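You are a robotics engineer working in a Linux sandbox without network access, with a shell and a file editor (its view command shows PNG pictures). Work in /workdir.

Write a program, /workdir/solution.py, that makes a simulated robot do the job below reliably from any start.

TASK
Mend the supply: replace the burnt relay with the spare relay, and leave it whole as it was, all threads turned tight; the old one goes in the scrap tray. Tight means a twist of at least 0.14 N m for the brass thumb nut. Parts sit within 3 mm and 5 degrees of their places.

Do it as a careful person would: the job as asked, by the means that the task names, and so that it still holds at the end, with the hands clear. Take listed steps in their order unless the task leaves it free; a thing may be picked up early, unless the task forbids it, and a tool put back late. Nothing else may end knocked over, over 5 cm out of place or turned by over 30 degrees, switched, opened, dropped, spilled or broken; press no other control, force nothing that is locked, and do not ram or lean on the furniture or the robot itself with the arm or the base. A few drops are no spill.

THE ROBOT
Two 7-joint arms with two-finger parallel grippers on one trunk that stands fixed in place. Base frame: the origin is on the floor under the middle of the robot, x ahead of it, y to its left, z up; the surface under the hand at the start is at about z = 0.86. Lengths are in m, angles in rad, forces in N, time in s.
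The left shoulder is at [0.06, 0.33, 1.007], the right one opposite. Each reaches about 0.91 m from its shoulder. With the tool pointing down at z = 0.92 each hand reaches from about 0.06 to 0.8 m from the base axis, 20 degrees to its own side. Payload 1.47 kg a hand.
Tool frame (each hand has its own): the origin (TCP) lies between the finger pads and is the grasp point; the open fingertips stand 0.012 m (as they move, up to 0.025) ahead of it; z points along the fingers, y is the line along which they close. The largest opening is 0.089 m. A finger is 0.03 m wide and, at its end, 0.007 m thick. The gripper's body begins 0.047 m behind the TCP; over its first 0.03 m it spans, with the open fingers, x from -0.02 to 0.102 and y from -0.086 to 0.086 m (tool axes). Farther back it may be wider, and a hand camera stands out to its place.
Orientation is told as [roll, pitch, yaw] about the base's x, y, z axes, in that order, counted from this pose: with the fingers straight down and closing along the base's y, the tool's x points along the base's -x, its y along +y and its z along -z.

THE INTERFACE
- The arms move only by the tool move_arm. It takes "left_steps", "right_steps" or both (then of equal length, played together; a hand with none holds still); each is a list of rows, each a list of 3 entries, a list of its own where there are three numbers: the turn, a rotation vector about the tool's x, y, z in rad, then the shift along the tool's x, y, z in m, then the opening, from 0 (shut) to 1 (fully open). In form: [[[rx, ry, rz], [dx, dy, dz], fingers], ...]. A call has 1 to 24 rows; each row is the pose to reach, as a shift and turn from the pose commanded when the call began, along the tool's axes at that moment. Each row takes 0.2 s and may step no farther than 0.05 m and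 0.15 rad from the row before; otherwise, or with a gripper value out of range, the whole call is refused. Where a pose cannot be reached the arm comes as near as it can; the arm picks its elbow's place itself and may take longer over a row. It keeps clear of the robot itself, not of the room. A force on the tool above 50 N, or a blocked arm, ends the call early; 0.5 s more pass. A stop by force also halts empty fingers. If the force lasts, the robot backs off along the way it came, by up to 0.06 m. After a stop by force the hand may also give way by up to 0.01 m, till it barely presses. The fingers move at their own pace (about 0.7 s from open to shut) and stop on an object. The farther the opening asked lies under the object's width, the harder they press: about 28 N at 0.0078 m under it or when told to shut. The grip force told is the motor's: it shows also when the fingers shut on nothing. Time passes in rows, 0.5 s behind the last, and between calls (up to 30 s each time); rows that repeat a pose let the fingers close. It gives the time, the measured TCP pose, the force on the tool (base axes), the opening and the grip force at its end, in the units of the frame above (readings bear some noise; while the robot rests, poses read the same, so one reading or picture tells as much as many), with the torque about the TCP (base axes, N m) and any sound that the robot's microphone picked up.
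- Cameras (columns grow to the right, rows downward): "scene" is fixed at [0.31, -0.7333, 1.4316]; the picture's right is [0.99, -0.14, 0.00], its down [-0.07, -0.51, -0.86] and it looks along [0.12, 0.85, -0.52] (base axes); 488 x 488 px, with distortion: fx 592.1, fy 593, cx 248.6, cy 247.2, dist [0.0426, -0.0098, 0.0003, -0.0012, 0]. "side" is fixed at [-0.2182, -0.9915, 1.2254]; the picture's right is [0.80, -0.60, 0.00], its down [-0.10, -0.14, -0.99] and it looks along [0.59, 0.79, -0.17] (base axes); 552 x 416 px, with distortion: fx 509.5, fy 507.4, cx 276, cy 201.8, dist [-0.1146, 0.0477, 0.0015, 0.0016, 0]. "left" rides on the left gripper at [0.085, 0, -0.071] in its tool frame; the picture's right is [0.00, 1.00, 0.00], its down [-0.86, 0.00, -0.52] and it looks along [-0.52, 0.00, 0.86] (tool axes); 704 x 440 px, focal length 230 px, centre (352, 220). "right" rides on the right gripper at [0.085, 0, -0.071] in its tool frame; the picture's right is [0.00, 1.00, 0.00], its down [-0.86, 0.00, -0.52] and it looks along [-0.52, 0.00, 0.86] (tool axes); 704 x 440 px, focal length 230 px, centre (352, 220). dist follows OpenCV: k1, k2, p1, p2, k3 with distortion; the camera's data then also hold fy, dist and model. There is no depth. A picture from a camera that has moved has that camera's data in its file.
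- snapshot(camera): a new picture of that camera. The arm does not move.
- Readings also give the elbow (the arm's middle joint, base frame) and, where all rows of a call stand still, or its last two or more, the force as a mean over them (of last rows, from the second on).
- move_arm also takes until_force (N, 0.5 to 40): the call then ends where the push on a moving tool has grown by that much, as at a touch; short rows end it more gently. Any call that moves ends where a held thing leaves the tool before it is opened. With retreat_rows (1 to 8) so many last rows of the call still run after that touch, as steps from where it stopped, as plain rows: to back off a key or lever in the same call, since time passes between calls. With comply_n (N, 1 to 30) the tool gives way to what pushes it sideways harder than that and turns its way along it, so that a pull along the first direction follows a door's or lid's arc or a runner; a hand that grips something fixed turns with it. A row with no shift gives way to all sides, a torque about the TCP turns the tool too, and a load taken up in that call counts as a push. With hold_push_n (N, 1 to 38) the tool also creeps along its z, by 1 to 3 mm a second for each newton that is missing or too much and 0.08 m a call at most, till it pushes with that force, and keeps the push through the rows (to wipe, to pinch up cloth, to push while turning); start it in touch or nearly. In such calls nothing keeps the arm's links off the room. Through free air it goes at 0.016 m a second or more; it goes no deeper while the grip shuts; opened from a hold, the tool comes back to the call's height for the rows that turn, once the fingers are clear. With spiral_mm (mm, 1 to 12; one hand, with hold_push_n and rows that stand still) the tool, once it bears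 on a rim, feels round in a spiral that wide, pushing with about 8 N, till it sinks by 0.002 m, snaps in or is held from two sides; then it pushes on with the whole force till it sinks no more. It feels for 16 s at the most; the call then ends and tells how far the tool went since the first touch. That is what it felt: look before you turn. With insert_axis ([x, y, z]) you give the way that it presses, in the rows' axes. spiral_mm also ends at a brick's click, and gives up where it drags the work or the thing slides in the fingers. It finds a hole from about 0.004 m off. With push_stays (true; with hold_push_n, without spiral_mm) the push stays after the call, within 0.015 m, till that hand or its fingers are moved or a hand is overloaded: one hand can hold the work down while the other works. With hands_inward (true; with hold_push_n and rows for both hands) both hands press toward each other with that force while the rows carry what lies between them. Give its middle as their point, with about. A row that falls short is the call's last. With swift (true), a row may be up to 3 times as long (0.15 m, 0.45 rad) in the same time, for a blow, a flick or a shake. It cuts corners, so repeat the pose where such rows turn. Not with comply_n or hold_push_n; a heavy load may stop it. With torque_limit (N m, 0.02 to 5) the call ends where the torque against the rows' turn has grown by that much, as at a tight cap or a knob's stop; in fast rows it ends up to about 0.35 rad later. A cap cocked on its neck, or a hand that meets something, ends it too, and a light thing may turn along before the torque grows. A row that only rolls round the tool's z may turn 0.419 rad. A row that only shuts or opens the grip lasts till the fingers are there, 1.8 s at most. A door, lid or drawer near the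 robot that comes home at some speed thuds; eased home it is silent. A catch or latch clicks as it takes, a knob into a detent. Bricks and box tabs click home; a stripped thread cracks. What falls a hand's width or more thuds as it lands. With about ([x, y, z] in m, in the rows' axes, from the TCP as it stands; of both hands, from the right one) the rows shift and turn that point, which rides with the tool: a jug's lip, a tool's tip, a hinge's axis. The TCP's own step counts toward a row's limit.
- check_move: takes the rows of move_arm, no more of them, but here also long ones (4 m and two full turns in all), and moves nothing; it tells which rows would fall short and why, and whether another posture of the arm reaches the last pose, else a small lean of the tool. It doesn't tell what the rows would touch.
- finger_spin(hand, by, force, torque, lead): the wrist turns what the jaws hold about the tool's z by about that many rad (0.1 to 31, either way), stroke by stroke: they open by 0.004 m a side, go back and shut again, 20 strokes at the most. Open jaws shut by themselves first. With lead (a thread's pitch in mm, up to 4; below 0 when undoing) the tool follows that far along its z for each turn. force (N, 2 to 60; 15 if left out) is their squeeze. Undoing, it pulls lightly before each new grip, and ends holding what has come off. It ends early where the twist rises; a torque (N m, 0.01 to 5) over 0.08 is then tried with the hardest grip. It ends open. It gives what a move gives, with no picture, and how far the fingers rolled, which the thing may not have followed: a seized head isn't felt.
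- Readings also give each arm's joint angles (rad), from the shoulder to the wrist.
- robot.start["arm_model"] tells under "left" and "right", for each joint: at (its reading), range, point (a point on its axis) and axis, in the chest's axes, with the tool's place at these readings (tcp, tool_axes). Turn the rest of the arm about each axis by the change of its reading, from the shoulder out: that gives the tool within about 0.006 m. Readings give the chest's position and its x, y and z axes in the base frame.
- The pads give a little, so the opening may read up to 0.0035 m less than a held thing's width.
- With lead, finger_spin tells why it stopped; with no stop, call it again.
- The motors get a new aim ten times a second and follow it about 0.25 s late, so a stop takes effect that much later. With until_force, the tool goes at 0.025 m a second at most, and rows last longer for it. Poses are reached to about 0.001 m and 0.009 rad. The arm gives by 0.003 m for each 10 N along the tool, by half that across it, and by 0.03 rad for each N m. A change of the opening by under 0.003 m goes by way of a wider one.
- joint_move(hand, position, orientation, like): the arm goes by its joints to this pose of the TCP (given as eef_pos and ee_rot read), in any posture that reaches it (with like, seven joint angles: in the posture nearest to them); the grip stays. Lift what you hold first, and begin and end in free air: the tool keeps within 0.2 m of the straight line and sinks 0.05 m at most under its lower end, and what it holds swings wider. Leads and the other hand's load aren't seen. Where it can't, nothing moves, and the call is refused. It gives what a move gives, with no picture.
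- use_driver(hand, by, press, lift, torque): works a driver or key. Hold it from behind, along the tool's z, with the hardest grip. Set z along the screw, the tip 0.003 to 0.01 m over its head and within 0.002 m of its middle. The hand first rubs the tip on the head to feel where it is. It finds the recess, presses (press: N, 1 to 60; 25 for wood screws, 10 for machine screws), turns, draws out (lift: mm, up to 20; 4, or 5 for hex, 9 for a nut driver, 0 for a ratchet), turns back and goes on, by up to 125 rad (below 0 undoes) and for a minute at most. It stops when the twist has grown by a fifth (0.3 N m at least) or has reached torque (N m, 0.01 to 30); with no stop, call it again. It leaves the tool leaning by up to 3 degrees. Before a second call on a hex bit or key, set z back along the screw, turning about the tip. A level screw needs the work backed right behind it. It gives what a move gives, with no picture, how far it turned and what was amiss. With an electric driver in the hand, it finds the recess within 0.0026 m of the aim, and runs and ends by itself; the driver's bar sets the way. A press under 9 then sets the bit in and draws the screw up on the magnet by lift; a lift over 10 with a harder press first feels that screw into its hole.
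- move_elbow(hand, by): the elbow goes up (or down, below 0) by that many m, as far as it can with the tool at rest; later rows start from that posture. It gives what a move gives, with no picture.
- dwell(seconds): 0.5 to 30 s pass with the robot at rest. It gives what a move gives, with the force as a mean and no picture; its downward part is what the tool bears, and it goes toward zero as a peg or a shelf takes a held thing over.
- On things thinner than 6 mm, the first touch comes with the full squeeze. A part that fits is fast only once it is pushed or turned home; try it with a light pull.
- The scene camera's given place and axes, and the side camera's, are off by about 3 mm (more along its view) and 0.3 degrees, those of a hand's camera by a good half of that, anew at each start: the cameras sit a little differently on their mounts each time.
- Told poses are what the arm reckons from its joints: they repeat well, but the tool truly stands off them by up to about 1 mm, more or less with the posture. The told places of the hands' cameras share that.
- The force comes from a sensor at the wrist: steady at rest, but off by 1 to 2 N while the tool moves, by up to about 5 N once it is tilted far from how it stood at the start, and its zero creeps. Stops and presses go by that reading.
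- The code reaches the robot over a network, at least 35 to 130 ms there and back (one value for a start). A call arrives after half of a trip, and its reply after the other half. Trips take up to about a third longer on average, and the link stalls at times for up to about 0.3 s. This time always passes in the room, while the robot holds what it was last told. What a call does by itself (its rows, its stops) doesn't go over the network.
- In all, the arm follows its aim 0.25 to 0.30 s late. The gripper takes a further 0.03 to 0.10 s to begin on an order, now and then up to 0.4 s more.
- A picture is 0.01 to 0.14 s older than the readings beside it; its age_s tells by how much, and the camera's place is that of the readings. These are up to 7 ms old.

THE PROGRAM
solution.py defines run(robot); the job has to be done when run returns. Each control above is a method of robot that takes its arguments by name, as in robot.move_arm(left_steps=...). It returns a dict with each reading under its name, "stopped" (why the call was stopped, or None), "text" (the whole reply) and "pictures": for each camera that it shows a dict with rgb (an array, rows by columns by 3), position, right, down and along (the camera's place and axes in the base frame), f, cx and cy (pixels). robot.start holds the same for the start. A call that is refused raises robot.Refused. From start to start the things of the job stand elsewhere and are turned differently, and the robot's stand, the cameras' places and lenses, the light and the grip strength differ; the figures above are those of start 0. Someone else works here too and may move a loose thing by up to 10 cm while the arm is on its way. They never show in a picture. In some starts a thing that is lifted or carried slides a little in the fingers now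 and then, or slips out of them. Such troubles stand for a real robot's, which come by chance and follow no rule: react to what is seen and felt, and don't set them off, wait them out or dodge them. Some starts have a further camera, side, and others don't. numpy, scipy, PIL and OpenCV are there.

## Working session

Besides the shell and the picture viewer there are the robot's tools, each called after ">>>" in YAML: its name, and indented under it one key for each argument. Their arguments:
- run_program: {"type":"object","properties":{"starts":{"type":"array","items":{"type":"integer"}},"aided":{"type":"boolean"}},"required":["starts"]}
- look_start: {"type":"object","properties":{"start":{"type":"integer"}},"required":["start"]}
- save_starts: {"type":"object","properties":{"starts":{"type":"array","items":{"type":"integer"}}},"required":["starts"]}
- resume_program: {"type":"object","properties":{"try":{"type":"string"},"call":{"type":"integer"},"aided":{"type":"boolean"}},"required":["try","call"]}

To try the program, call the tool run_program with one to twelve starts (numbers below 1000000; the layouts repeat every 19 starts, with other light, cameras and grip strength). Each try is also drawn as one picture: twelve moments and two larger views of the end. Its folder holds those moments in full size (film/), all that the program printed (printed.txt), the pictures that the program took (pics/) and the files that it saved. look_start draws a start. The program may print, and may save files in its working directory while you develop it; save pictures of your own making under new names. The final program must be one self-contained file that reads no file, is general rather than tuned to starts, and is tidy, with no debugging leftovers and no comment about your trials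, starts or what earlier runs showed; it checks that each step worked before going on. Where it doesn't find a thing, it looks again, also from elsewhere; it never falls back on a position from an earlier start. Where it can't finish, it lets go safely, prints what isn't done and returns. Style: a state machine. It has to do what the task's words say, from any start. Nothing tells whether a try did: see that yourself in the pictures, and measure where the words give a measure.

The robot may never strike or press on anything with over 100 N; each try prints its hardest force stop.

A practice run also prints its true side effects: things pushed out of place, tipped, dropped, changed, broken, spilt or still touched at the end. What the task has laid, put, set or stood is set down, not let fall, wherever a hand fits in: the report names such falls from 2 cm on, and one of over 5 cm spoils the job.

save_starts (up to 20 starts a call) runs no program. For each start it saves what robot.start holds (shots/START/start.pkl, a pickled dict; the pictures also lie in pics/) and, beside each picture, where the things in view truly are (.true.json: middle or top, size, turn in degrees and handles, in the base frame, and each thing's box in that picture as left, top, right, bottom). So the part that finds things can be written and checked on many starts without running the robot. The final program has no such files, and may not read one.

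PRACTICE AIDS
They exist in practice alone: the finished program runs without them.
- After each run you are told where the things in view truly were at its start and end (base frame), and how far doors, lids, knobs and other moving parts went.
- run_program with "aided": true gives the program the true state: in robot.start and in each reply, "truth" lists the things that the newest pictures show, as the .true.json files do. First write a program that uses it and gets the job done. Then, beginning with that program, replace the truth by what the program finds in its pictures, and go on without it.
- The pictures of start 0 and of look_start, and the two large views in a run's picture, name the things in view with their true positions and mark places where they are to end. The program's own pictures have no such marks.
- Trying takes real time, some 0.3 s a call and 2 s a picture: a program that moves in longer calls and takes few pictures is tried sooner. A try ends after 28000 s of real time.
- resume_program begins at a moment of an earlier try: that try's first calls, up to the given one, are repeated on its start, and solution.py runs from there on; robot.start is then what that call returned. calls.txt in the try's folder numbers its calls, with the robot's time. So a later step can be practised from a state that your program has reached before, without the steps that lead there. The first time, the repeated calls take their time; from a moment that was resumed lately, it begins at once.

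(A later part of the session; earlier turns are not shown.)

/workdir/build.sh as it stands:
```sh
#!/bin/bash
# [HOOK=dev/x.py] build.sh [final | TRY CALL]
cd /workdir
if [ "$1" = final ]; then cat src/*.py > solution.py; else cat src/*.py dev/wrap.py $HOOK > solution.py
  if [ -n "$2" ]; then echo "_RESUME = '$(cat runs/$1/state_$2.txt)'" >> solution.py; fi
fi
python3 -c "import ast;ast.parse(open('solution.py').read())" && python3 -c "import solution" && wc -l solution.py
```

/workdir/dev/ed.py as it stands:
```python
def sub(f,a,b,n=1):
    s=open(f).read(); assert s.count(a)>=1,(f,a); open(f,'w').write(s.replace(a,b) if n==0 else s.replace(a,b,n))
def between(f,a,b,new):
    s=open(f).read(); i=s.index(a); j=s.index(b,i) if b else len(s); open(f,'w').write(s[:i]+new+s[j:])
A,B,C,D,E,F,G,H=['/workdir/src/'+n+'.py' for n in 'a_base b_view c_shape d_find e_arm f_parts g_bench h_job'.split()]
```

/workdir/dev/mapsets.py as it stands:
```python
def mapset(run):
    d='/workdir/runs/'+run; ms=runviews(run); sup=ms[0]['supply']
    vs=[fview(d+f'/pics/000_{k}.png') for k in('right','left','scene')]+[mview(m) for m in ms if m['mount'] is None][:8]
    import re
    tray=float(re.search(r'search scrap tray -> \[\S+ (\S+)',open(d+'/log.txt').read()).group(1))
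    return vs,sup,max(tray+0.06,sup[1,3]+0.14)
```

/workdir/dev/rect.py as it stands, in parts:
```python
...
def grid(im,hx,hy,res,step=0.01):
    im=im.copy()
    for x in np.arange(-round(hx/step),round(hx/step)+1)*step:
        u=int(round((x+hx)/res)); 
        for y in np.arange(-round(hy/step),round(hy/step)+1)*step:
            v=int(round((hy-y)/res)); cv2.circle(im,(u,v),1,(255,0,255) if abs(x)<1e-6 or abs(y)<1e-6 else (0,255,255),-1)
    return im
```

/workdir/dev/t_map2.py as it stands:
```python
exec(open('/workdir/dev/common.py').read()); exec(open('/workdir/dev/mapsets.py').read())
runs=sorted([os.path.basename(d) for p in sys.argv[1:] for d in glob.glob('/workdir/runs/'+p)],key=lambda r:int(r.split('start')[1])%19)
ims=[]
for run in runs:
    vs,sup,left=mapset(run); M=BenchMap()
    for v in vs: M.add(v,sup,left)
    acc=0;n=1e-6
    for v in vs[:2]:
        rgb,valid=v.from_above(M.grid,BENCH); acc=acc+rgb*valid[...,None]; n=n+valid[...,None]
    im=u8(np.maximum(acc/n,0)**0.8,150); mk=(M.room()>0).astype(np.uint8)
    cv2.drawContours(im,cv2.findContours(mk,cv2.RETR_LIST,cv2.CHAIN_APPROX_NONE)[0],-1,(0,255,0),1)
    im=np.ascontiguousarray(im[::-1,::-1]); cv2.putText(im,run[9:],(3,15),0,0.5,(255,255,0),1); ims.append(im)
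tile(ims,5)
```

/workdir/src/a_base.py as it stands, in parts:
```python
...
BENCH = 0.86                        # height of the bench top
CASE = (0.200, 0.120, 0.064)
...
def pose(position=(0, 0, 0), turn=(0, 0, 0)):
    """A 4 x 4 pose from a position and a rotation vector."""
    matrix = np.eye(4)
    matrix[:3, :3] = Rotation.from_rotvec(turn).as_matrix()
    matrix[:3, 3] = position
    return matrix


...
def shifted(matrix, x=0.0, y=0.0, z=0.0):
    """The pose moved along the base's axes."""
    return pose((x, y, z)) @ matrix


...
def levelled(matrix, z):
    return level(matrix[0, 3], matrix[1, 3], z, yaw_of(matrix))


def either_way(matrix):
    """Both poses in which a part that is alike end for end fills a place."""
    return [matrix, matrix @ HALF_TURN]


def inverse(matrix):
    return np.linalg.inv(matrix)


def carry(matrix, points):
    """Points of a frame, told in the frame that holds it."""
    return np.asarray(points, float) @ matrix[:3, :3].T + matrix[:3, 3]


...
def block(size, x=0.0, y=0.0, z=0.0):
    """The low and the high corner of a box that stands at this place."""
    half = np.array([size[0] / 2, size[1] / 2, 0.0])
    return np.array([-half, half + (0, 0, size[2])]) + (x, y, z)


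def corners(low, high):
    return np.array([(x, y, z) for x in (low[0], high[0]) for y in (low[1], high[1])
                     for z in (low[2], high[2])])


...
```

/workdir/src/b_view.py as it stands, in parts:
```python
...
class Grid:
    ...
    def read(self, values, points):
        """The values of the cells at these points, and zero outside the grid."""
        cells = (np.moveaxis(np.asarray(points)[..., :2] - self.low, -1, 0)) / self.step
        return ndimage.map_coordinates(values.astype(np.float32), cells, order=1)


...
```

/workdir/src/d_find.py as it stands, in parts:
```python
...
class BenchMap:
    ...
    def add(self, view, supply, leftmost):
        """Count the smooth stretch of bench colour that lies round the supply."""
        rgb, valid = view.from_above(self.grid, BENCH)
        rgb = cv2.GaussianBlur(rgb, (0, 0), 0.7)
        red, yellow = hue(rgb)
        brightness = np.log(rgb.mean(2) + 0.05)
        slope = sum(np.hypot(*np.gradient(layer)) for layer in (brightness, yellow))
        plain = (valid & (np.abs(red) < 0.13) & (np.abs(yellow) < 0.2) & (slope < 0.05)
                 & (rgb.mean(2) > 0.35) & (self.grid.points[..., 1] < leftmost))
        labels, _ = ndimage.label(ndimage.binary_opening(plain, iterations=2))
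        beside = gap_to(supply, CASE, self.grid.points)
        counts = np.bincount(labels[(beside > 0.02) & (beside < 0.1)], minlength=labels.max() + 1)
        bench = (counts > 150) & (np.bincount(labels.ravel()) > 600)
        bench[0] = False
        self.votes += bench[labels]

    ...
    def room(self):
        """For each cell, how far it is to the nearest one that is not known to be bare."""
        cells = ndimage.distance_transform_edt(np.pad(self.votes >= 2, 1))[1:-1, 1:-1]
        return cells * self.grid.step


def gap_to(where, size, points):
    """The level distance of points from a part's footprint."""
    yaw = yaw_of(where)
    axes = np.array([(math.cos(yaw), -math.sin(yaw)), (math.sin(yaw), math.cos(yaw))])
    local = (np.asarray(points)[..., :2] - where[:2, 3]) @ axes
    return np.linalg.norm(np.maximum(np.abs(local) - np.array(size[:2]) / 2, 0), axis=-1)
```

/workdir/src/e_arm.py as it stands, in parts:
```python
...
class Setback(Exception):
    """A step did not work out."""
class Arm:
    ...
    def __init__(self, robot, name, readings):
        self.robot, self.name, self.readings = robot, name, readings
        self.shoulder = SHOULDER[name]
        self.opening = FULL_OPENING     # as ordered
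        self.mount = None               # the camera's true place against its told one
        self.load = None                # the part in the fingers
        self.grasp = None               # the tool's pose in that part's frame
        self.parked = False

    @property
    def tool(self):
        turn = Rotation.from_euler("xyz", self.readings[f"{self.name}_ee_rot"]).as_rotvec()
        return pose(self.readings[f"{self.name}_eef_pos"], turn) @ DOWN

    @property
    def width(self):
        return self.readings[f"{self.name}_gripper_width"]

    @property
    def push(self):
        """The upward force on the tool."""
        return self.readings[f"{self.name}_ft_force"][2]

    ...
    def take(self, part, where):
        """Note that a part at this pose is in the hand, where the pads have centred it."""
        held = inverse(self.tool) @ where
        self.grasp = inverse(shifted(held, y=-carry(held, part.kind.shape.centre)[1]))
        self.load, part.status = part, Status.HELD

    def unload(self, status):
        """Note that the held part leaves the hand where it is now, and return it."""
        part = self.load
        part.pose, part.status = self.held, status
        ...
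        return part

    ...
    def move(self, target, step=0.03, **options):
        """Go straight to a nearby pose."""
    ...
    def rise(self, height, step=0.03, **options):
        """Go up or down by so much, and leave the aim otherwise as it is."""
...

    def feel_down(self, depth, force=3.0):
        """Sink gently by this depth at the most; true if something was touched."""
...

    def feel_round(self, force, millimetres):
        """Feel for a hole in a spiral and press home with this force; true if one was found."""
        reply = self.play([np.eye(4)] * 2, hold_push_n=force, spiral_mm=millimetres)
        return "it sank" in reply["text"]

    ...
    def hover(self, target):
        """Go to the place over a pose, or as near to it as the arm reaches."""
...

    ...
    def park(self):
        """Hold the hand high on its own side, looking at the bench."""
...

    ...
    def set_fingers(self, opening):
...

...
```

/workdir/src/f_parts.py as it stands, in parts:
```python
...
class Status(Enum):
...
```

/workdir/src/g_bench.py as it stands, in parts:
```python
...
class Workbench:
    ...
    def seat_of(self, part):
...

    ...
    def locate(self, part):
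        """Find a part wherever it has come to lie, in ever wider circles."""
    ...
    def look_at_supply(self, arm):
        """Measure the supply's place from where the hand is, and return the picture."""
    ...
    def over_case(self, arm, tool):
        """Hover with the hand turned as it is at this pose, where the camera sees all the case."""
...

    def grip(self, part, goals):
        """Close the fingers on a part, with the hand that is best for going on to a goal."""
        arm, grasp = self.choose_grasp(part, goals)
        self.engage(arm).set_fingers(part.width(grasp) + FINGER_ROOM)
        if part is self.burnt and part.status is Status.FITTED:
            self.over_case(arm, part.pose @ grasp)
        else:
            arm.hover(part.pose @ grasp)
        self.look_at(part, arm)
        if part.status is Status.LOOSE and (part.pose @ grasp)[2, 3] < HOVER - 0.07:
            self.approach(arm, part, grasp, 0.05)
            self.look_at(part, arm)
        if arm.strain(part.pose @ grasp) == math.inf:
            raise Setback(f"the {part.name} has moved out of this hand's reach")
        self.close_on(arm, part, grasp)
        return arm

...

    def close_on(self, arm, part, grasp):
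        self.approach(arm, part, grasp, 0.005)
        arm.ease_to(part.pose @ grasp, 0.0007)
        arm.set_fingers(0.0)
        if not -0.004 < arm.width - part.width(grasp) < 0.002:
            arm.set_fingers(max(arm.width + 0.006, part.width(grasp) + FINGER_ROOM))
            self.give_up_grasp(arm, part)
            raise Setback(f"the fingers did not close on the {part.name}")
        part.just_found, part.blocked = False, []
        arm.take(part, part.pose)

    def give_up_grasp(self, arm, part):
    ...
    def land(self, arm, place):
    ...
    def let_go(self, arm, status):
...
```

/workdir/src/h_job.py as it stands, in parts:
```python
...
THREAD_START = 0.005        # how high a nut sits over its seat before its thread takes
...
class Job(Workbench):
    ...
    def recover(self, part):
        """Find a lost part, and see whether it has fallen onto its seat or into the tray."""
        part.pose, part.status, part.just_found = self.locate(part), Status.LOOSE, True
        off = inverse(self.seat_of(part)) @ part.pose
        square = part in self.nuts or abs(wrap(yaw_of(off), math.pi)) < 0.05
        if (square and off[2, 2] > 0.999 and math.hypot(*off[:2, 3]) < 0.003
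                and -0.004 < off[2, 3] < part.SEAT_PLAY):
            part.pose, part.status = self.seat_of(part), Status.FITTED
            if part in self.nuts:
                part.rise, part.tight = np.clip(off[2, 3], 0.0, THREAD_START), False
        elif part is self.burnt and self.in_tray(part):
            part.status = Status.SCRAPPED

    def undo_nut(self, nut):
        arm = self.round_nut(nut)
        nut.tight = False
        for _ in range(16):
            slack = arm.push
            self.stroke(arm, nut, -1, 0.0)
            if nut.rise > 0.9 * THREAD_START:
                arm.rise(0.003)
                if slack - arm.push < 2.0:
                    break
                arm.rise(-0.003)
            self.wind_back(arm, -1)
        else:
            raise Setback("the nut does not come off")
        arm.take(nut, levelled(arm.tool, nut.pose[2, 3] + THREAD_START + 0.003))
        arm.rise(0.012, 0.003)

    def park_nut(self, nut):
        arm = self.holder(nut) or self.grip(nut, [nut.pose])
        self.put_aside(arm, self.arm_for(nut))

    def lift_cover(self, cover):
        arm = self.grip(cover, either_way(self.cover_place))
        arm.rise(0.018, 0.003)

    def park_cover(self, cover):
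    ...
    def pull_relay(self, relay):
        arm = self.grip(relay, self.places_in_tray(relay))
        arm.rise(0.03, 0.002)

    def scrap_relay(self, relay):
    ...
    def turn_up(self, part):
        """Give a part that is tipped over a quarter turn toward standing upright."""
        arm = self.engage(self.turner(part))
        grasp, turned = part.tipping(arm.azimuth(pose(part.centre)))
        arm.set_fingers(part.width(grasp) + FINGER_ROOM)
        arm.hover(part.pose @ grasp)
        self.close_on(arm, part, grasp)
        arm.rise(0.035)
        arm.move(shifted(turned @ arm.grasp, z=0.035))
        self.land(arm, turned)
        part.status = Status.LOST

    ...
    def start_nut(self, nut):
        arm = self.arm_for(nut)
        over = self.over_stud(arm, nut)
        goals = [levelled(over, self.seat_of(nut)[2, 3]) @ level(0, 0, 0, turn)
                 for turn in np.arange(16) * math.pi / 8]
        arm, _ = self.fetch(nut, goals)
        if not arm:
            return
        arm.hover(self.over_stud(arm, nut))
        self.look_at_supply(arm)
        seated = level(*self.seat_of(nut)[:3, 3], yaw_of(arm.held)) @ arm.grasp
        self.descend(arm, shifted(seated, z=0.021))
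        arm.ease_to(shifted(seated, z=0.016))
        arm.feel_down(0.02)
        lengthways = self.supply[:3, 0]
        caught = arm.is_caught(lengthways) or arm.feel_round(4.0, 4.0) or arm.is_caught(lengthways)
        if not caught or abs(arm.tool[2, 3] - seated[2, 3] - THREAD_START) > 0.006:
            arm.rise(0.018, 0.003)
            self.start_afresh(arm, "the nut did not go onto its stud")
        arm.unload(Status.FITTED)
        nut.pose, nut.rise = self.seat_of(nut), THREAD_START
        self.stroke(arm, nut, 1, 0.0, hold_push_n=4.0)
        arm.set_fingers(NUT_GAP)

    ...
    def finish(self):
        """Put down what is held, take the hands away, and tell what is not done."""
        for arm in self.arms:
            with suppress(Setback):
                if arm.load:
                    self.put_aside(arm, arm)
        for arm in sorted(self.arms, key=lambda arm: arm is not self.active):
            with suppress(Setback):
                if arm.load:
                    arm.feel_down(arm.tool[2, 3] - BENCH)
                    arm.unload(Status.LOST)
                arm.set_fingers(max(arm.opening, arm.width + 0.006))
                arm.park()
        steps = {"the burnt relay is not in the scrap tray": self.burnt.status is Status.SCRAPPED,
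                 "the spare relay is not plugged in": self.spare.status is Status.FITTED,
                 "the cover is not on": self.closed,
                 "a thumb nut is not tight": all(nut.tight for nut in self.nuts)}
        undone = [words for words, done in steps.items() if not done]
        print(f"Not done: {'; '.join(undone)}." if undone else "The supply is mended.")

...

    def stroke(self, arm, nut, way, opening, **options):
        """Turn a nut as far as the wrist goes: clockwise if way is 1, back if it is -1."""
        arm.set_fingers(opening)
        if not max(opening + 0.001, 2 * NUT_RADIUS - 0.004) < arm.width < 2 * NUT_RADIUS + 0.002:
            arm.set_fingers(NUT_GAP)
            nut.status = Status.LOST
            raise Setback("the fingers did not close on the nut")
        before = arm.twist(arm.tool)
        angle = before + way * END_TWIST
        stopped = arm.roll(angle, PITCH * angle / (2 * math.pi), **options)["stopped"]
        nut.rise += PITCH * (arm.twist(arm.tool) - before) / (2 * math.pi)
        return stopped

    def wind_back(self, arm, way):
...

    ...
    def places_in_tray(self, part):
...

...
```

View /workdir/v/a.png

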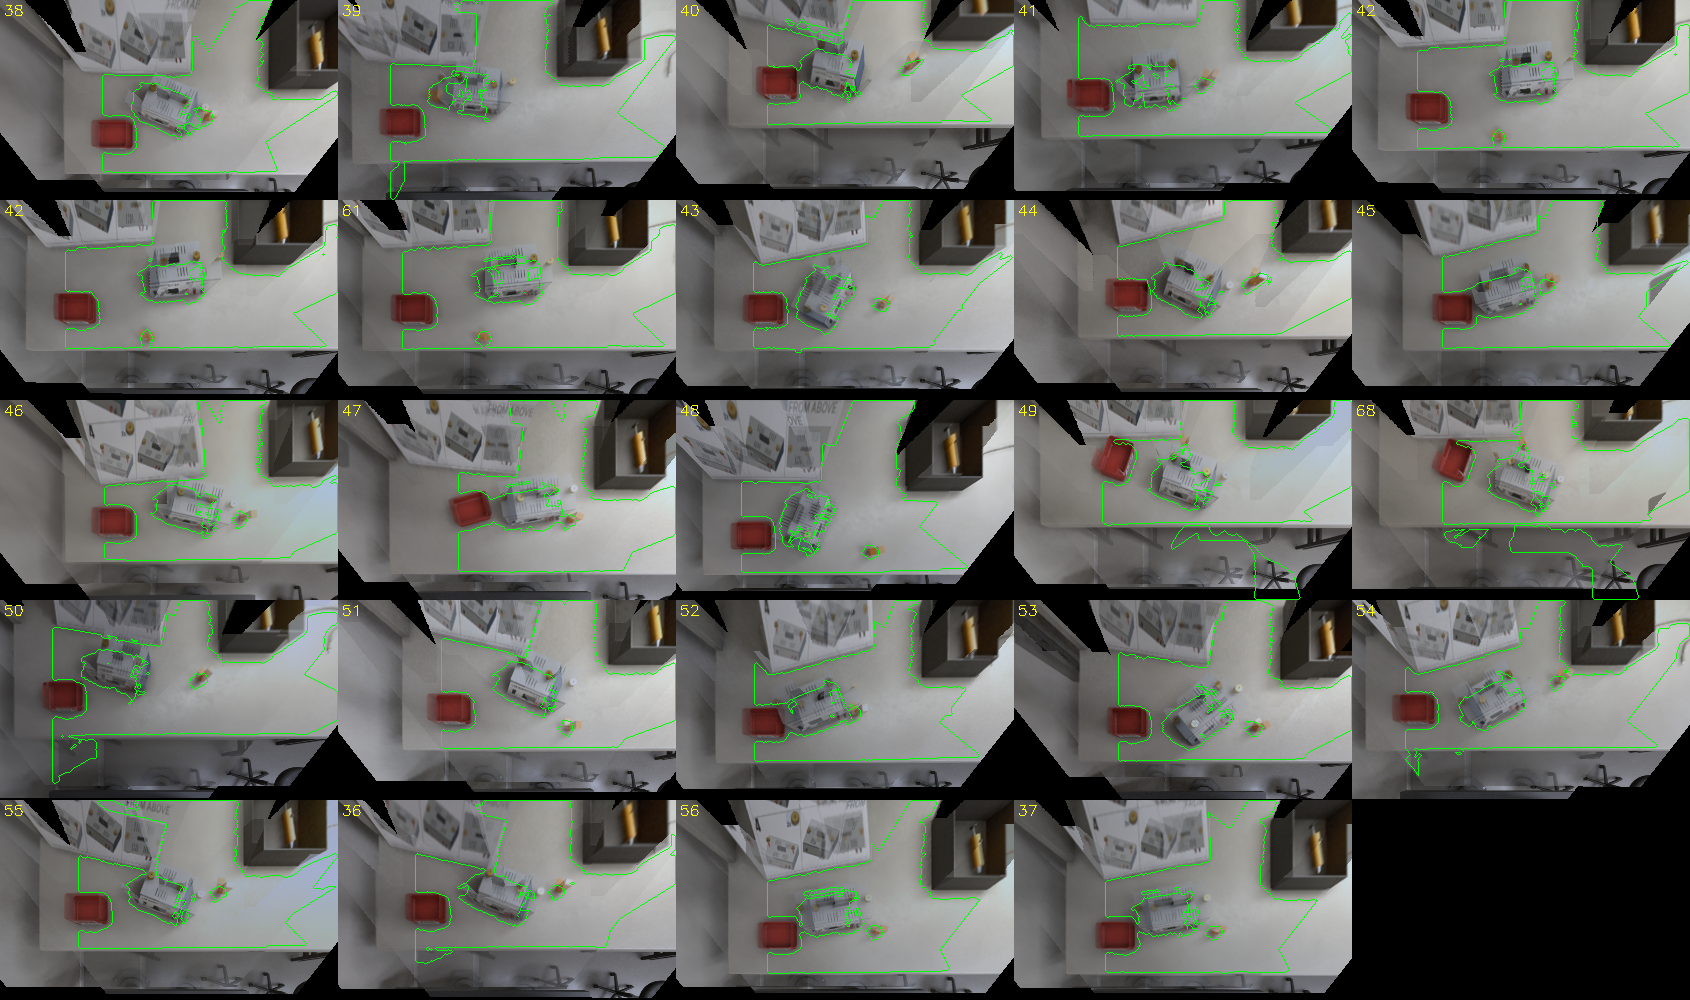

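```bash
cd /workdir && python3 - <<'EOF'
exec(open('dev/ed.py').read())
sub(D,'''        beside = gap_to(supply, CASE, self.grid.points)
        counts = np.bincount(labels[(beside > 0.02) & (beside < 0.1)], minlength=labels.max() + 1)
''','''        gaps = gap_to(supply, CASE, self.grid.points)
        front = carry(supply, corners(*block(CASE)))[:, 0].min()    # the floor shows only before it
        beside = (gaps > 0.02) & (gaps < 0.1) & (self.grid.points[..., 0] > front)
        counts = np.bincount(labels[beside], minlength=labels.max() + 1)
''')
between(D,'        cells = ndimage.distance_transform_edt(np.pad(self.votes','\n\ndef gap_to','''        bare = self.votes >= 2
        widths = bare.sum(1)
        front_edge = np.flatnonzero(widths[:widths.argmax()] < 0.3 * widths.max()).max(initial=0)
        bare[:front_edge + 1] = False
        return ndimage.distance_transform_edt(np.pad(bare, 1))[1:-1, 1:-1] * self.grid.step
''')

# guarded lifting
sub(E,'''    def feel_round(self, force, millimetres):''','''    def draw_out(self, height, force):
        """Rise gently by this height; if something holds back with this force, sink again."""
        start = self.tool
        free = self.rise(height, 0.002, until_force=force)["stopped"] is None
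        if not free:
            self.move(start)
        return free

    def feel_round(self, force, millimetres):''')
sub(E,'''        self.grasp = None               # the tool's pose in that part's frame
''','''        self.grasp = None               # the tool's pose in that part's frame
        self.source = None              # the tool's pose where it took that part
''')
sub(E,'''        self.load, part.status = part, Status.HELD
''','''        self.load, self.source, part.status = part, self.tool, Status.HELD
''')
between(H,'''            slack = arm.push''','''    def park_nut''','''            self.stroke(arm, nut, -1, 0.0)
            if nut.rise > 0.9 * THREAD_START and arm.draw_out(0.015, 4.0):
                arm.take(nut, shifted(levelled(arm.tool, nut.pose[2, 3]), z=THREAD_START + 0.015))
                return
            self.wind_back(arm, -1)
        raise Setback("the nut does not come off")

''')
sub(H,'''        arm = self.grip(cover, either_way(self.cover_place))
        arm.rise(0.018, 0.003)
''','''        self.grip(cover, either_way(self.cover_place))
''')
sub(H,'''        arm = self.grip(relay, self.places_in_tray(relay))
        arm.rise(0.03, 0.002)
''','''        self.grip(relay, self.places_in_tray(relay))
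''')
sub(H,'''        arm.rise(0.035)
        arm.move(shifted(turned''','''        arm.rise(0.017)
        arm.move(shifted(turned''')
sub(G,'''        part.just_found, part.blocked = False, []
        arm.take(part, part.pose)
''','''        pull = 20.0 if part is self.burnt and part.status is Status.FITTED else 9.0
        part.just_found, part.blocked = False, []
        arm.take(part, part.pose)
        if not arm.draw_out(0.018, pull):
            self.let_go(arm, Status.LOST)
            raise Setback(f"the {part.name} holds fast")
''')
sub(G,'''    def close_on(self, arm, part, grasp):
''','''    def pick_up(self, arm, part, grasp):
''')
sub(G,'self.close_on(','self.pick_up(',0)
sub(H,'self.close_on(','self.pick_up(',0)
sub(G,'"""Close the fingers on a part, with the hand that is best for going on to a goal."""','"""Take up a part with the hand that is best for going on to one of the goals."""')
sub(H,'''                if arm.load:
                    arm.feel_down(arm.tool[2, 3] - BENCH)
                    arm.unload(Status.LOST)
                arm.set_fingers(max(arm.opening, arm.width + 0.006))
                arm.park()
''','''                if arm.load:
                    arm.hover(arm.source)
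                    self.land(arm, arm.source @ inverse(arm.grasp))
                arm.set_fingers(max(arm.opening, arm.width + 0.006))
                arm.park()
''')
sub(H,'"""Put down what is held, take the hands away, and tell what is not done."""','"""Put what is held aside or else back, take the hands away, and tell what is not done."""')
sub(H,'''        part.pose, part.status, part.just_found = self.locate(part), Status.LOOSE, True
''','''        part.pose, part.status, part.just_found = self.locate(part), Status.LOOSE, True
        if part is not self.cover and math.dist(part.pose[:3, 3], self.seat_of(part)[:3, 3]) < 0.03:
            with suppress(Setback):
                self.look_at_supply(self.active)
''')
EOF
grep -n "arm.push\|\.push" src/*.py; python3 dev/t_map2.py '034*' '035*'
```

```text
(no output)
```

View /workdir/v/a.png

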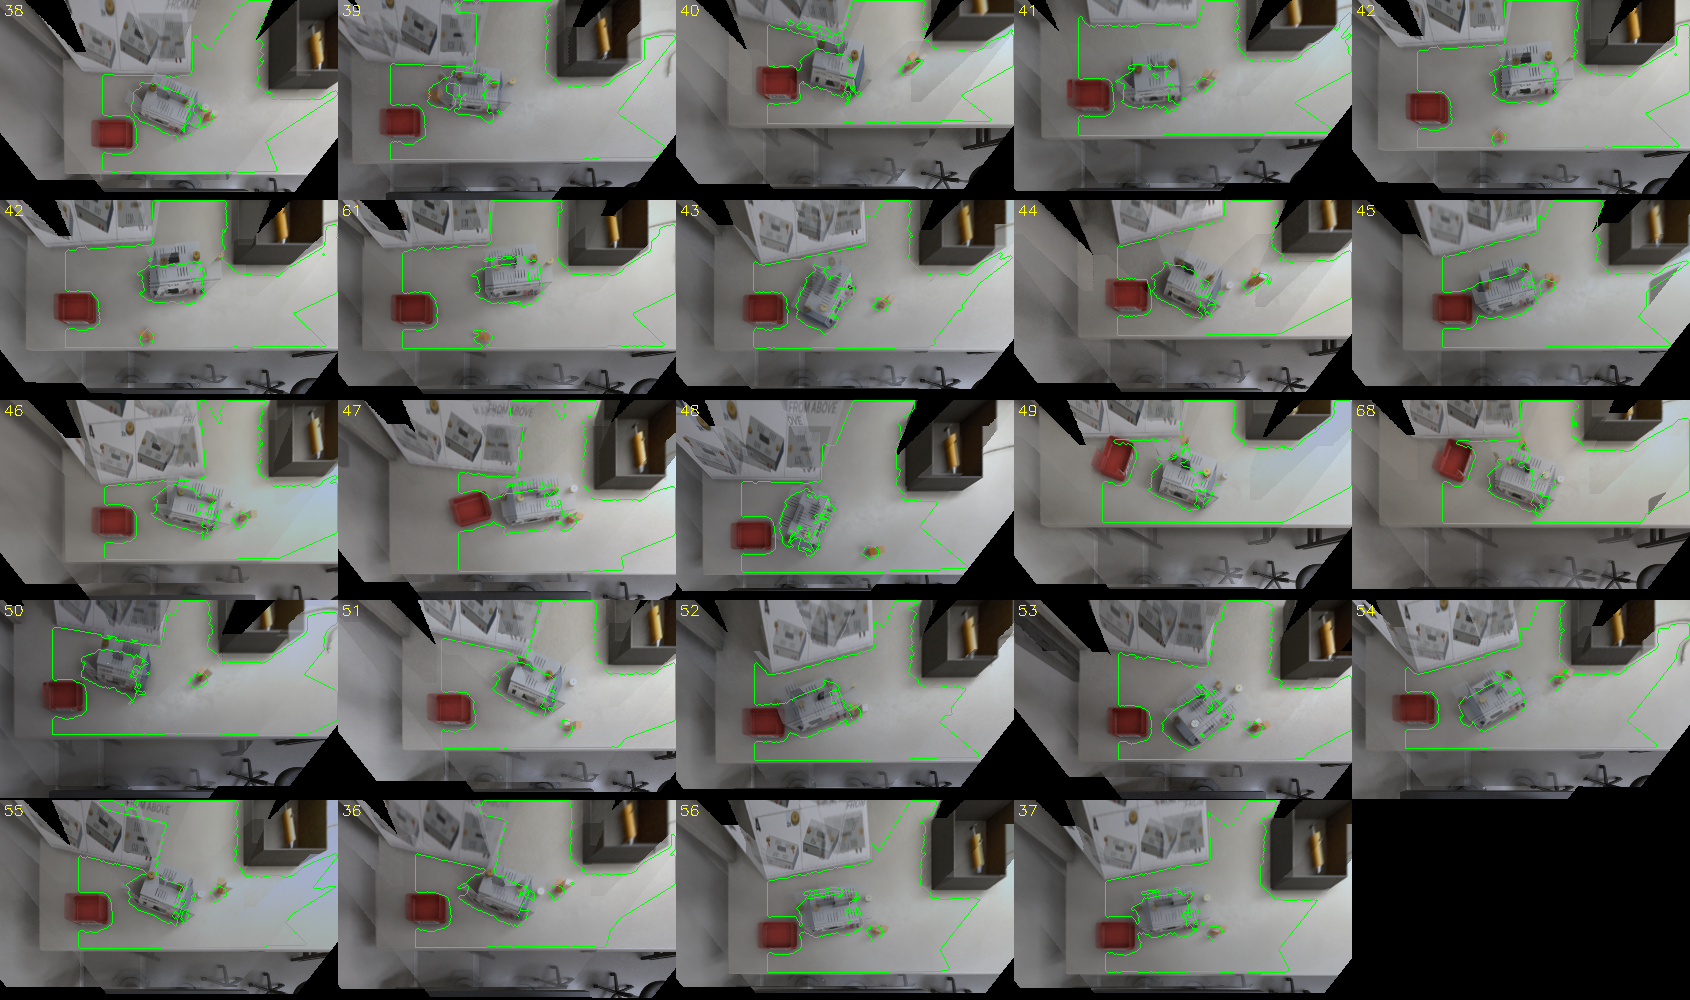

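```bash
cd /workdir && python3 - <<'EOF'
exec(open('dev/ed.py').read())
sub(H,'''            if nut.rise > 0.9 * THREAD_START and arm.draw_out(0.015, 4.0):
                arm.take(nut, shifted(levelled(arm.tool, nut.pose[2, 3]), z=THREAD_START + 0.015))
                return
''','''            if nut.rise > 0.9 * THREAD_START:
                arm.take(nut, levelled(arm.tool, nut.pose[2, 3] + THREAD_START))
                if arm.draw_out(0.015, 4.0):
                    return
                self.leave_on_stud(arm)
''')
sub(H,'''        arm.unload(Status.FITTED)
        nut.pose, nut.rise = self.seat_of(nut), THREAD_START
''','''        self.leave_on_stud(arm)
        nut.rise = THREAD_START
''')
sub(H,'''    def stroke(self, arm, nut, way''','''    def leave_on_stud(self, arm):
        nut = arm.unload(Status.FITTED)
        nut.pose = self.seat_of(nut)

    def stroke(self, arm, nut, way''')
sub(H,'''            with suppress(Setback):
                self.look_at_supply(self.active)
''','''            with suppress(Setback):
                self.over_case(self.active, self.active.tool)
                self.look_at_supply(self.active)
''')
sub(E,'''    @property
    def push(self):
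        """The upward force on the tool."""
        return self.readings[f"{self.name}_ft_force"][2]

''','')
EOF
./build.sh; grep -n "close_on\|\.push" dev/*.py | head
```

```text
2195 solution.py
dev/h_plug.py:20:            arm.move(at_height(spare.pose @ g, HOVER)); self.close_on(arm, spare, g)
```

>>> run_program:
  starts: [36,68,57,58,59,60,62,63,64,65,66,67]
  aided: true

```text
start 36: the program ran to its end; ended at 875 s after 483 calls; force stops 0; side effects: none; picture: runs/036_start36/film.png
truly, at the start (base frame, m): bench supply case middle [0.543, -0.058, 0.898], turned -111.0 degrees; supply cover middle [0.55, -0.061, 0.935], turned -111.0 degrees; spare relay middle [0.579, -0.277, 0.881], turned -13.0 degrees; brass thumb nut middle [0.581, 0.019, 0.933], turned -111.0 degrees; brass thumb nut middle [0.519, -0.142, 0.933], turned -111.0 degrees; scrap top [0.499, 0.23, 0.864], turned -90.0 degrees; scrap tray middle [0.499, 0.23, 0.875], turned -90.0 degrees
truly, at the end (base frame, m): bench supply case middle [0.541, -0.059, 0.898], turned -112.0 degrees; supply cover middle [0.548, -0.062, 0.935], turned -113.0 degrees; spare relay middle [0.535, -0.095, 0.894], turned -113.0 degrees; brass thumb nut middle [0.582, 0.018, 0.933], turned 143.0 degrees; brass thumb nut middle [0.516, -0.141, 0.933], turned 116.0 degrees; burnt relay middle [0.499, 0.232, 0.885], turned -136.0 degrees; scrap top [0.499, 0.23, 0.864], turned -90.0 degrees; scrap tray middle [0.499, 0.23, 0.875], turned -90.0 degrees
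t=424.8 FIT_COVER: the fingers did not close on the cover.
t=696.4 A nut is on its seat and bears a twist of 0.22 N m.
t=855.3 A nut is on its seat and bears a twist of 0.24 N m.
t=875.2 The supply is mended.

start 68: the program ran to its end; ended at 844 s after 502 calls; force stops 0; side effects: none; picture: runs/036_start68/film.png
truly, at the start (base frame, m): bench supply case middle [0.591, -0.087, 0.898], turned -110.0 degrees; supply cover middle [0.598, -0.09, 0.935], turned -110.0 degrees; spare relay middle [0.731, -0.086, 0.881], turned -69.0 degrees; brass thumb nut middle [0.628, -0.009, 0.933], turned -110.0 degrees; brass thumb nut middle [0.568, -0.171, 0.933], turned -110.0 degrees; scrap top [0.689, 0.184, 0.864], turned -20.0 degrees
truly, at the end (base frame, m): bench supply case middle [0.59, -0.087, 0.898], turned -111.0 degrees; supply cover middle [0.597, -0.09, 0.935], turned -111.0 degrees; spare relay middle [0.585, -0.124, 0.894], turned 69.0 degrees; brass thumb nut middle [0.627, -0.009, 0.933], turned 119.0 degrees; brass thumb nut middle [0.567, -0.17, 0.933], turned 120.0 degrees; burnt relay middle [0.69, 0.183, 0.885], turned -45.0 degrees; scrap top [0.689, 0.184, 0.864], turned -20.0 degrees
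t=339.1 PLUG_SPARE: the spare relay is not where it was.
t=668.4 A nut is on its seat and bears a twist of 0.22 N m.
t=820.5 A nut is on its seat and bears a twist of 0.22 N m.
t=843.6 The supply is mended.

start 57: the program ran to its end; ended at 723 s after 433 calls; force stops 0; side effects: none; picture: runs/036_start57/film.png
truly, at the start (base frame, m): bench supply case middle [0.492, -0.072, 0.898], turned -112.0 degrees; supply cover middle [0.499, -0.075, 0.935], turned -112.0 degrees; spare relay middle [0.47, -0.222, 0.881], turned 164.0 degrees; brass thumb nut middle [0.531, 0.005, 0.933], turned -112.0 degrees; brass thumb nut middle [0.467, -0.155, 0.933], turned -112.0 degrees; burnt relay middle [0.486, -0.108, 0.894], turned -112.0 degrees; scrap top [0.399, 0.13, 0.864], turned -90.0 degrees; scrap tray middle [0.399, 0.13, 0.875], turned -90.0 degrees; supply leaflet middle [0.746, 0.048, 0.993], turned -91.0 degrees
truly, at the end (base frame, m): bench supply case middle [0.49, -0.072, 0.898], turned -112.0 degrees; supply cover middle [0.499, -0.075, 0.935], turned -112.0 degrees; spare relay middle [0.485, -0.109, 0.894], turned 68.0 degrees; brass thumb nut middle [0.53, 0.005, 0.933], turned 142.0 degrees; brass thumb nut middle [0.466, -0.155, 0.933], turned 118.0 degrees; burnt relay middle [0.399, 0.127, 0.885], turned -90.0 degrees; scrap top [0.399, 0.13, 0.864], turned -90.0 degrees
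t=560.0 A nut is on its seat and bears a twist of 0.22 N m.
t=706.1 A nut is on its seat and bears a twist of 0.21 N m.
t=723.4 The supply is mended.

start 58: the program ran to its end; ended at 781 s after 456 calls; force stops 0; side effects: none; picture: runs/036_start58/film.png
truly, at the start (base frame, m): bench supply case middle [0.553, 0.047, 0.898], turned -97.0 degrees; supply cover middle [0.561, 0.046, 0.935], turned -97.0 degrees; spare relay middle [0.547, 0.198, 0.881], turned -158.0 degrees; brass thumb nut middle [0.571, 0.132, 0.933], turned -97.0 degrees; brass thumb nut middle [0.551, -0.039, 0.933], turned -97.0 degrees; burnt relay middle [0.557, 0.011, 0.894], turned -97.0 degrees; scrap top [0.449, 0.33, 0.864], turned -90.0 degrees; scrap tray middle [0.449, 0.33, 0.875], turned -90.0 degrees
truly, at the end (base frame, m): bench supply case middle [0.55, 0.047, 0.898], turned -98.0 degrees; supply cover middle [0.559, 0.046, 0.935], turned -98.0 degrees; brass thumb nut middle [0.57, 0.131, 0.933], turned 88.0 degrees; brass thumb nut middle [0.546, -0.039, 0.933], turned 154.0 degrees; burnt relay middle [0.448, 0.33, 0.885], turned -45.0 degrees; scrap top [0.449, 0.33, 0.864], turned -90.0 degrees; scrap tray middle [0.449, 0.33, 0.875], turned -90.0 degrees
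t=603.3 A nut is on its seat and bears a twist of 0.25 N m.
t=765.6 A nut is on its seat and bears a twist of 0.20 N m.
t=780.9 The supply is mended.

start 59: the program ran to its end; ended at 890 s after 512 calls; force stops 0; side effects: none; picture: runs/036_start59/film.png
truly, at the start (base frame, m): bench supply case middle [0.64, -0.042, 0.898], turned -104.0 degrees; supply cover middle [0.647, -0.044, 0.935], turned -104.0 degrees; spare relay middle [0.674, -0.328, 0.881], turned -143.0 degrees; brass thumb nut middle [0.668, 0.039, 0.933], turned -104.0 degrees; brass thumb nut middle [0.627, -0.128, 0.933], turned -104.0 degrees; scrap top [0.599, 0.18, 0.864], turned -90.0 degrees; scrap tray middle [0.599, 0.18, 0.875], turned -90.0 degrees
truly, at the end (base frame, m): bench supply case middle [0.637, -0.042, 0.898], turned -104.0 degrees; supply cover middle [0.645, -0.044, 0.935], turned -103.0 degrees; spare relay middle [0.637, -0.079, 0.894], turned -104.0 degrees; brass thumb nut middle [0.665, 0.04, 0.933], turned 114.0 degrees; brass thumb nut middle [0.625, -0.127, 0.933], turned 146.0 degrees; burnt relay middle [0.598, 0.179, 0.885], turned -90.0 degrees; scrap top [0.599, 0.18, 0.864], turned -90.0 degrees
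t=601.8 A nut is on its seat and bears a twist of 0.27 N m.
t=688.2 START_NUT: the nut did not go onto its stud.
t=873.6 A nut is on its seat and bears a twist of 0.23 N m.
t=889.5 The supply is mended.

start 60: the program ran to its end; ended at 818 s after 489 calls; force stops 0; side effects: none; picture: runs/036_start60/film.png
truly, at the start (base frame, m): bench supply case middle [0.584, 0.032, 0.898], turned -85.0 degrees; supply cover middle [0.592, 0.033, 0.935], turned -85.0 degrees; spare relay middle [0.607, -0.161, 0.881], turned 65.0 degrees; brass thumb nut middle [0.585, 0.118, 0.933], turned -85.0 degrees; brass thumb nut middle [0.599, -0.053, 0.933], turned -85.0 degrees; scrap top [0.549, 0.28, 0.864], turned -90.0 degrees; scrap tray middle [0.549, 0.28, 0.875], turned -90.0 degrees
truly, at the end (base frame, m): bench supply case middle [0.581, 0.032, 0.898], turned -87.0 degrees; supply cover middle [0.59, 0.034, 0.935], turned -87.0 degrees; spare relay middle [0.591, -0.003, 0.894], turned 93.0 degrees; brass thumb nut middle [0.584, 0.119, 0.933], turned 99.0 degrees; brass thumb nut middle [0.593, -0.053, 0.933], turned 140.0 degrees; burnt relay middle [0.549, 0.281, 0.885], turned -45.0 degrees; scrap top [0.549, 0.28, 0.864], turned -90.0 degrees; scrap tray middle [0.549, 0.28, 0.875], turned -90.0 degrees
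t=341.7 PLUG_SPARE: the spare relay is not where it was.
t=641.0 A nut is on its seat and bears a twist of 0.24 N m.
t=803.1 A nut is on its seat and bears a twist of 0.21 N m.
t=817.9 The supply is mended.

start 62: the program ran to its end; ended at 736 s after 448 calls; force stops 0; side effects: none; picture: runs/036_start62/film.png
truly, at the start (base frame, m): bench supply case middle [0.542, -0.014, 0.898], turned -27.0 degrees; supply cover middle [0.545, -0.007, 0.935], turned -27.0 degrees; spare relay middle [0.525, -0.222, 0.881], turned -124.0 degrees; brass thumb nut middle [0.469, 0.032, 0.933], turned -27.0 degrees; brass thumb nut middle [0.622, -0.046, 0.933], turned -27.0 degrees; burnt relay middle [0.577, -0.023, 0.894], turned -27.0 degrees; scrap top [0.499, 0.23, 0.864], turned -90.0 degrees; scrap tray middle [0.499, 0.23, 0.875], turned -90.0 degrees
truly, at the end (base frame, m): bench supply case middle [0.542, -0.014, 0.898], turned -27.0 degrees; supply cover middle [0.546, -0.007, 0.935], turned -26.0 degrees; spare relay middle [0.577, -0.024, 0.895], turned -27.0 degrees; brass thumb nut middle [0.468, 0.031, 0.933], turned -136.0 degrees; brass thumb nut middle [0.622, -0.046, 0.933], turned 133.0 degrees; burnt relay middle [0.5, 0.23, 0.885], turned -45.0 degrees; scrap top [0.499, 0.23, 0.864], turned -90.0 degrees; scrap tray middle [0.499, 0.23, 0.875], turned -90.0 degrees
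t=562.1 A nut is on its seat and bears a twist of 0.24 N m.
t=713.7 A nut is on its seat and bears a twist of 0.25 N m.
t=736.5 The supply is mended.

start 63: the program ran to its end; ended at 748 s after 429 calls; force stops 0; side effects: none; picture: runs/036_start63/film.png
truly, at the start (base frame, m): bench supply case middle [0.57, -0.106, 0.898], turned -116.0 degrees; supply cover middle [0.577, -0.109, 0.935], turned -116.0 degrees; spare relay middle [0.608, -0.345, 0.881], turned 156.0 degrees; brass thumb nut middle [0.614, -0.032, 0.933], turned -116.0 degrees; brass thumb nut middle [0.54, -0.187, 0.933], turned -116.0 degrees; scrap top [0.549, 0.13, 0.864], turned -90.0 degrees; scrap tray middle [0.549, 0.13, 0.875], turned -90.0 degrees
truly, at the end (base frame, m): bench supply case middle [0.568, -0.106, 0.898], turned -116.0 degrees; supply cover middle [0.576, -0.11, 0.935], turned -116.0 degrees; spare relay middle [0.559, -0.142, 0.894], turned 64.0 degrees; brass thumb nut middle [0.614, -0.032, 0.933], turned 138.0 degrees; brass thumb nut middle [0.537, -0.186, 0.933], turned 114.0 degrees; burnt relay middle [0.549, 0.125, 0.885], turned -90.0 degrees; scrap top [0.549, 0.13, 0.864], turned -90.0 degrees
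t=576.0 A nut is on its seat and bears a twist of 0.26 N m.
t=729.0 A nut is on its seat and bears a twist of 0.23 N m.
t=748.2 The supply is mended.

start 64: the program ran to its end; ended at 808 s after 481 calls; force stops 0; side effects: none; picture: runs/036_start64/film.png
truly, at the start (base frame, m): bench supply case middle [0.561, -0.022, 0.898], turned -74.0 degrees; supply cover middle [0.569, -0.02, 0.935], turned -74.0 degrees; spare relay middle [0.6, -0.184, 0.881], turned 15.0 degrees; brass thumb nut middle [0.546, 0.063, 0.933], turned -74.0 degrees; brass thumb nut middle [0.592, -0.103, 0.933], turned -74.0 degrees; burnt relay middle [0.579, -0.055, 0.894], turned -74.0 degrees; scrap top [0.499, 0.18, 0.864], turned -90.0 degrees; scrap tray middle [0.499, 0.18, 0.875], turned -90.0 degrees
truly, at the end (base frame, m): bench supply case middle [0.561, -0.022, 0.898], turned -75.0 degrees; supply cover middle [0.569, -0.02, 0.935], turned -75.0 degrees; spare relay middle [0.578, -0.055, 0.894], turned 105.0 degrees; brass thumb nut middle [0.546, 0.063, 0.933], turned 157.0 degrees; brass thumb nut middle [0.591, -0.103, 0.933], turned 90.0 degrees; burnt relay middle [0.499, 0.182, 0.885], turned -45.0 degrees; scrap top [0.499, 0.18, 0.864], turned -90.0 degrees; scrap tray middle [0.499, 0.18, 0.875], turned -90.0 degrees
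t=358.6 PLUG_SPARE: the fingers did not close on the spare relay.
t=640.4 A nut is on its seat and bears a twist of 0.24 N m.
t=789.3 A nut is on its seat and bears a twist of 0.28 N m.
t=807.9 The supply is mended.

start 65: the program ran to its end; ended at 709 s after 432 calls; force stops 0; side effects: none; picture: runs/036_start65/film.png
truly, at the start (base frame, m): bench supply case middle [0.496, -0.17, 0.898], turned -103.0 degrees; supply cover middle [0.504, -0.172, 0.935], turned -103.0 degrees; spare relay middle [0.47, -0.367, 0.881], turned 94.0 degrees; brass thumb nut middle [0.523, -0.088, 0.933], turned -103.0 degrees; brass thumb nut middle [0.484, -0.256, 0.933], turned -103.0 degrees; scrap top [0.449, 0.13, 0.864], turned -90.0 degrees; scrap tray middle [0.449, 0.13, 0.875], turned -90.0 degrees; supply leaflet middle [0.722, -0.004, 0.993], turned -85.0 degrees
truly, at the end (base frame, m): bench supply case middle [0.496, -0.17, 0.898], turned -104.0 degrees; supply cover middle [0.504, -0.173, 0.935], turned -104.0 degrees; spare relay middle [0.495, -0.207, 0.894], turned 76.0 degrees; brass thumb nut middle [0.524, -0.089, 0.933], turned 149.0 degrees; brass thumb nut middle [0.483, -0.256, 0.933], turned 124.0 degrees; burnt relay middle [0.449, 0.13, 0.885], turned -45.0 degrees; scrap top [0.449, 0.13, 0.864], turned -90.0 degrees
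t=539.7 A nut is on its seat and bears a twist of 0.22 N m.
t=689.9 A nut is on its seat and bears a twist of 0.25 N m.
t=708.5 The supply is mended.

start 66: the program ran to its end; ended at 711 s after 433 calls; force stops 0; side effects: none; picture: runs/036_start66/film.png
truly, at the start (base frame, m): bench supply case middle [0.507, -0.177, 0.898], turned -81.0 degrees; supply cover middle [0.515, -0.176, 0.935], turned -81.0 degrees; spare relay middle [0.461, -0.324, 0.881], turned -24.0 degrees; brass thumb nut middle [0.501, -0.091, 0.933], turned -81.0 degrees; brass thumb nut middle [0.529, -0.261, 0.933], turned -81.0 degrees; burnt relay middle [0.521, -0.212, 0.894], turned -81.0 degrees; scrap top [0.498, 0.06, 0.864], turned 106.0 degrees; scrap tray middle [0.498, 0.06, 0.875], turned 106.0 degrees; supply leaflet middle [0.762, 0.085, 0.993], turned -96.0 degrees
truly, at the end (base frame, m): bench supply case middle [0.505, -0.178, 0.898], turned -82.0 degrees; supply cover middle [0.513, -0.177, 0.935], turned -81.0 degrees; spare relay middle [0.518, -0.213, 0.894], turned 99.0 degrees; brass thumb nut middle [0.5, -0.092, 0.933], turned 169.0 degrees; brass thumb nut middle [0.525, -0.262, 0.933], turned 88.0 degrees; burnt relay middle [0.497, 0.062, 0.885], turned -45.0 degrees; scrap top [0.498, 0.06, 0.864], turned 106.0 degrees
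t=544.1 A nut is on its seat and bears a twist of 0.32 N m.
t=692.0 A nut is on its seat and bears a twist of 0.22 N m.
t=711.1 The supply is mended.

start 67: the program ran to its end; ended at 823 s after 528 calls; force stops 0; side effects: ps nut1 on the floor; picture: runs/036_start67/film.png
truly, at the start (base frame, m): bench supply case middle [0.452, 0.062, 0.898], turned -22.0 degrees; supply cover middle [0.455, 0.069, 0.935], turned -22.0 degrees; spare relay middle [0.34, -0.177, 0.881], turned 102.0 degrees; brass thumb nut middle [0.376, 0.101, 0.933], turned -22.0 degrees; brass thumb nut middle [0.535, 0.037, 0.933], turned -22.0 degrees; burnt relay middle [0.489, 0.056, 0.894], turned -22.0 degrees; scrap top [0.399, 0.28, 0.864], turned -90.0 degrees; scrap tray middle [0.399, 0.28, 0.875], turned -90.0 degrees; supply leaflet middle [0.725, 0.233, 0.993], turned -91.0 degrees
truly, at the end (base frame, m): bench supply case middle [0.452, 0.061, 0.898], turned -21.0 degrees; supply cover middle [0.454, 0.069, 0.935], turned -21.0 degrees; spare relay middle [0.489, 0.056, 0.894], turned 158.0 degrees; brass thumb nut middle [0.375, 0.1, 0.933], turned -112.0 degrees; brass thumb nut middle [0.719, -0.214, 0.011], turned 137.0 degrees; burnt relay middle [0.4, 0.281, 0.885], turned -45.0 degrees; scrap top [0.399, 0.28, 0.864], turned -90.0 degrees; scrap tray middle [0.399, 0.28, 0.875], turned -90.0 degrees
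t=119.4 PARK_NUT: the nut slipped out of the fingers.
t=596.6 A nut is on its seat and bears a twist of 0.21 N m.
t=608.3 START_NUT: the nut is not where it was.
t=664.2 START_NUT: the nut slipped out of the fingers.
t=732.2 RECOVER: the nut is nowhere to be seen.
t=813.1 RECOVER: the nut is nowhere to be seen.
t=823.0 Not done: a thumb nut is not tight.
```

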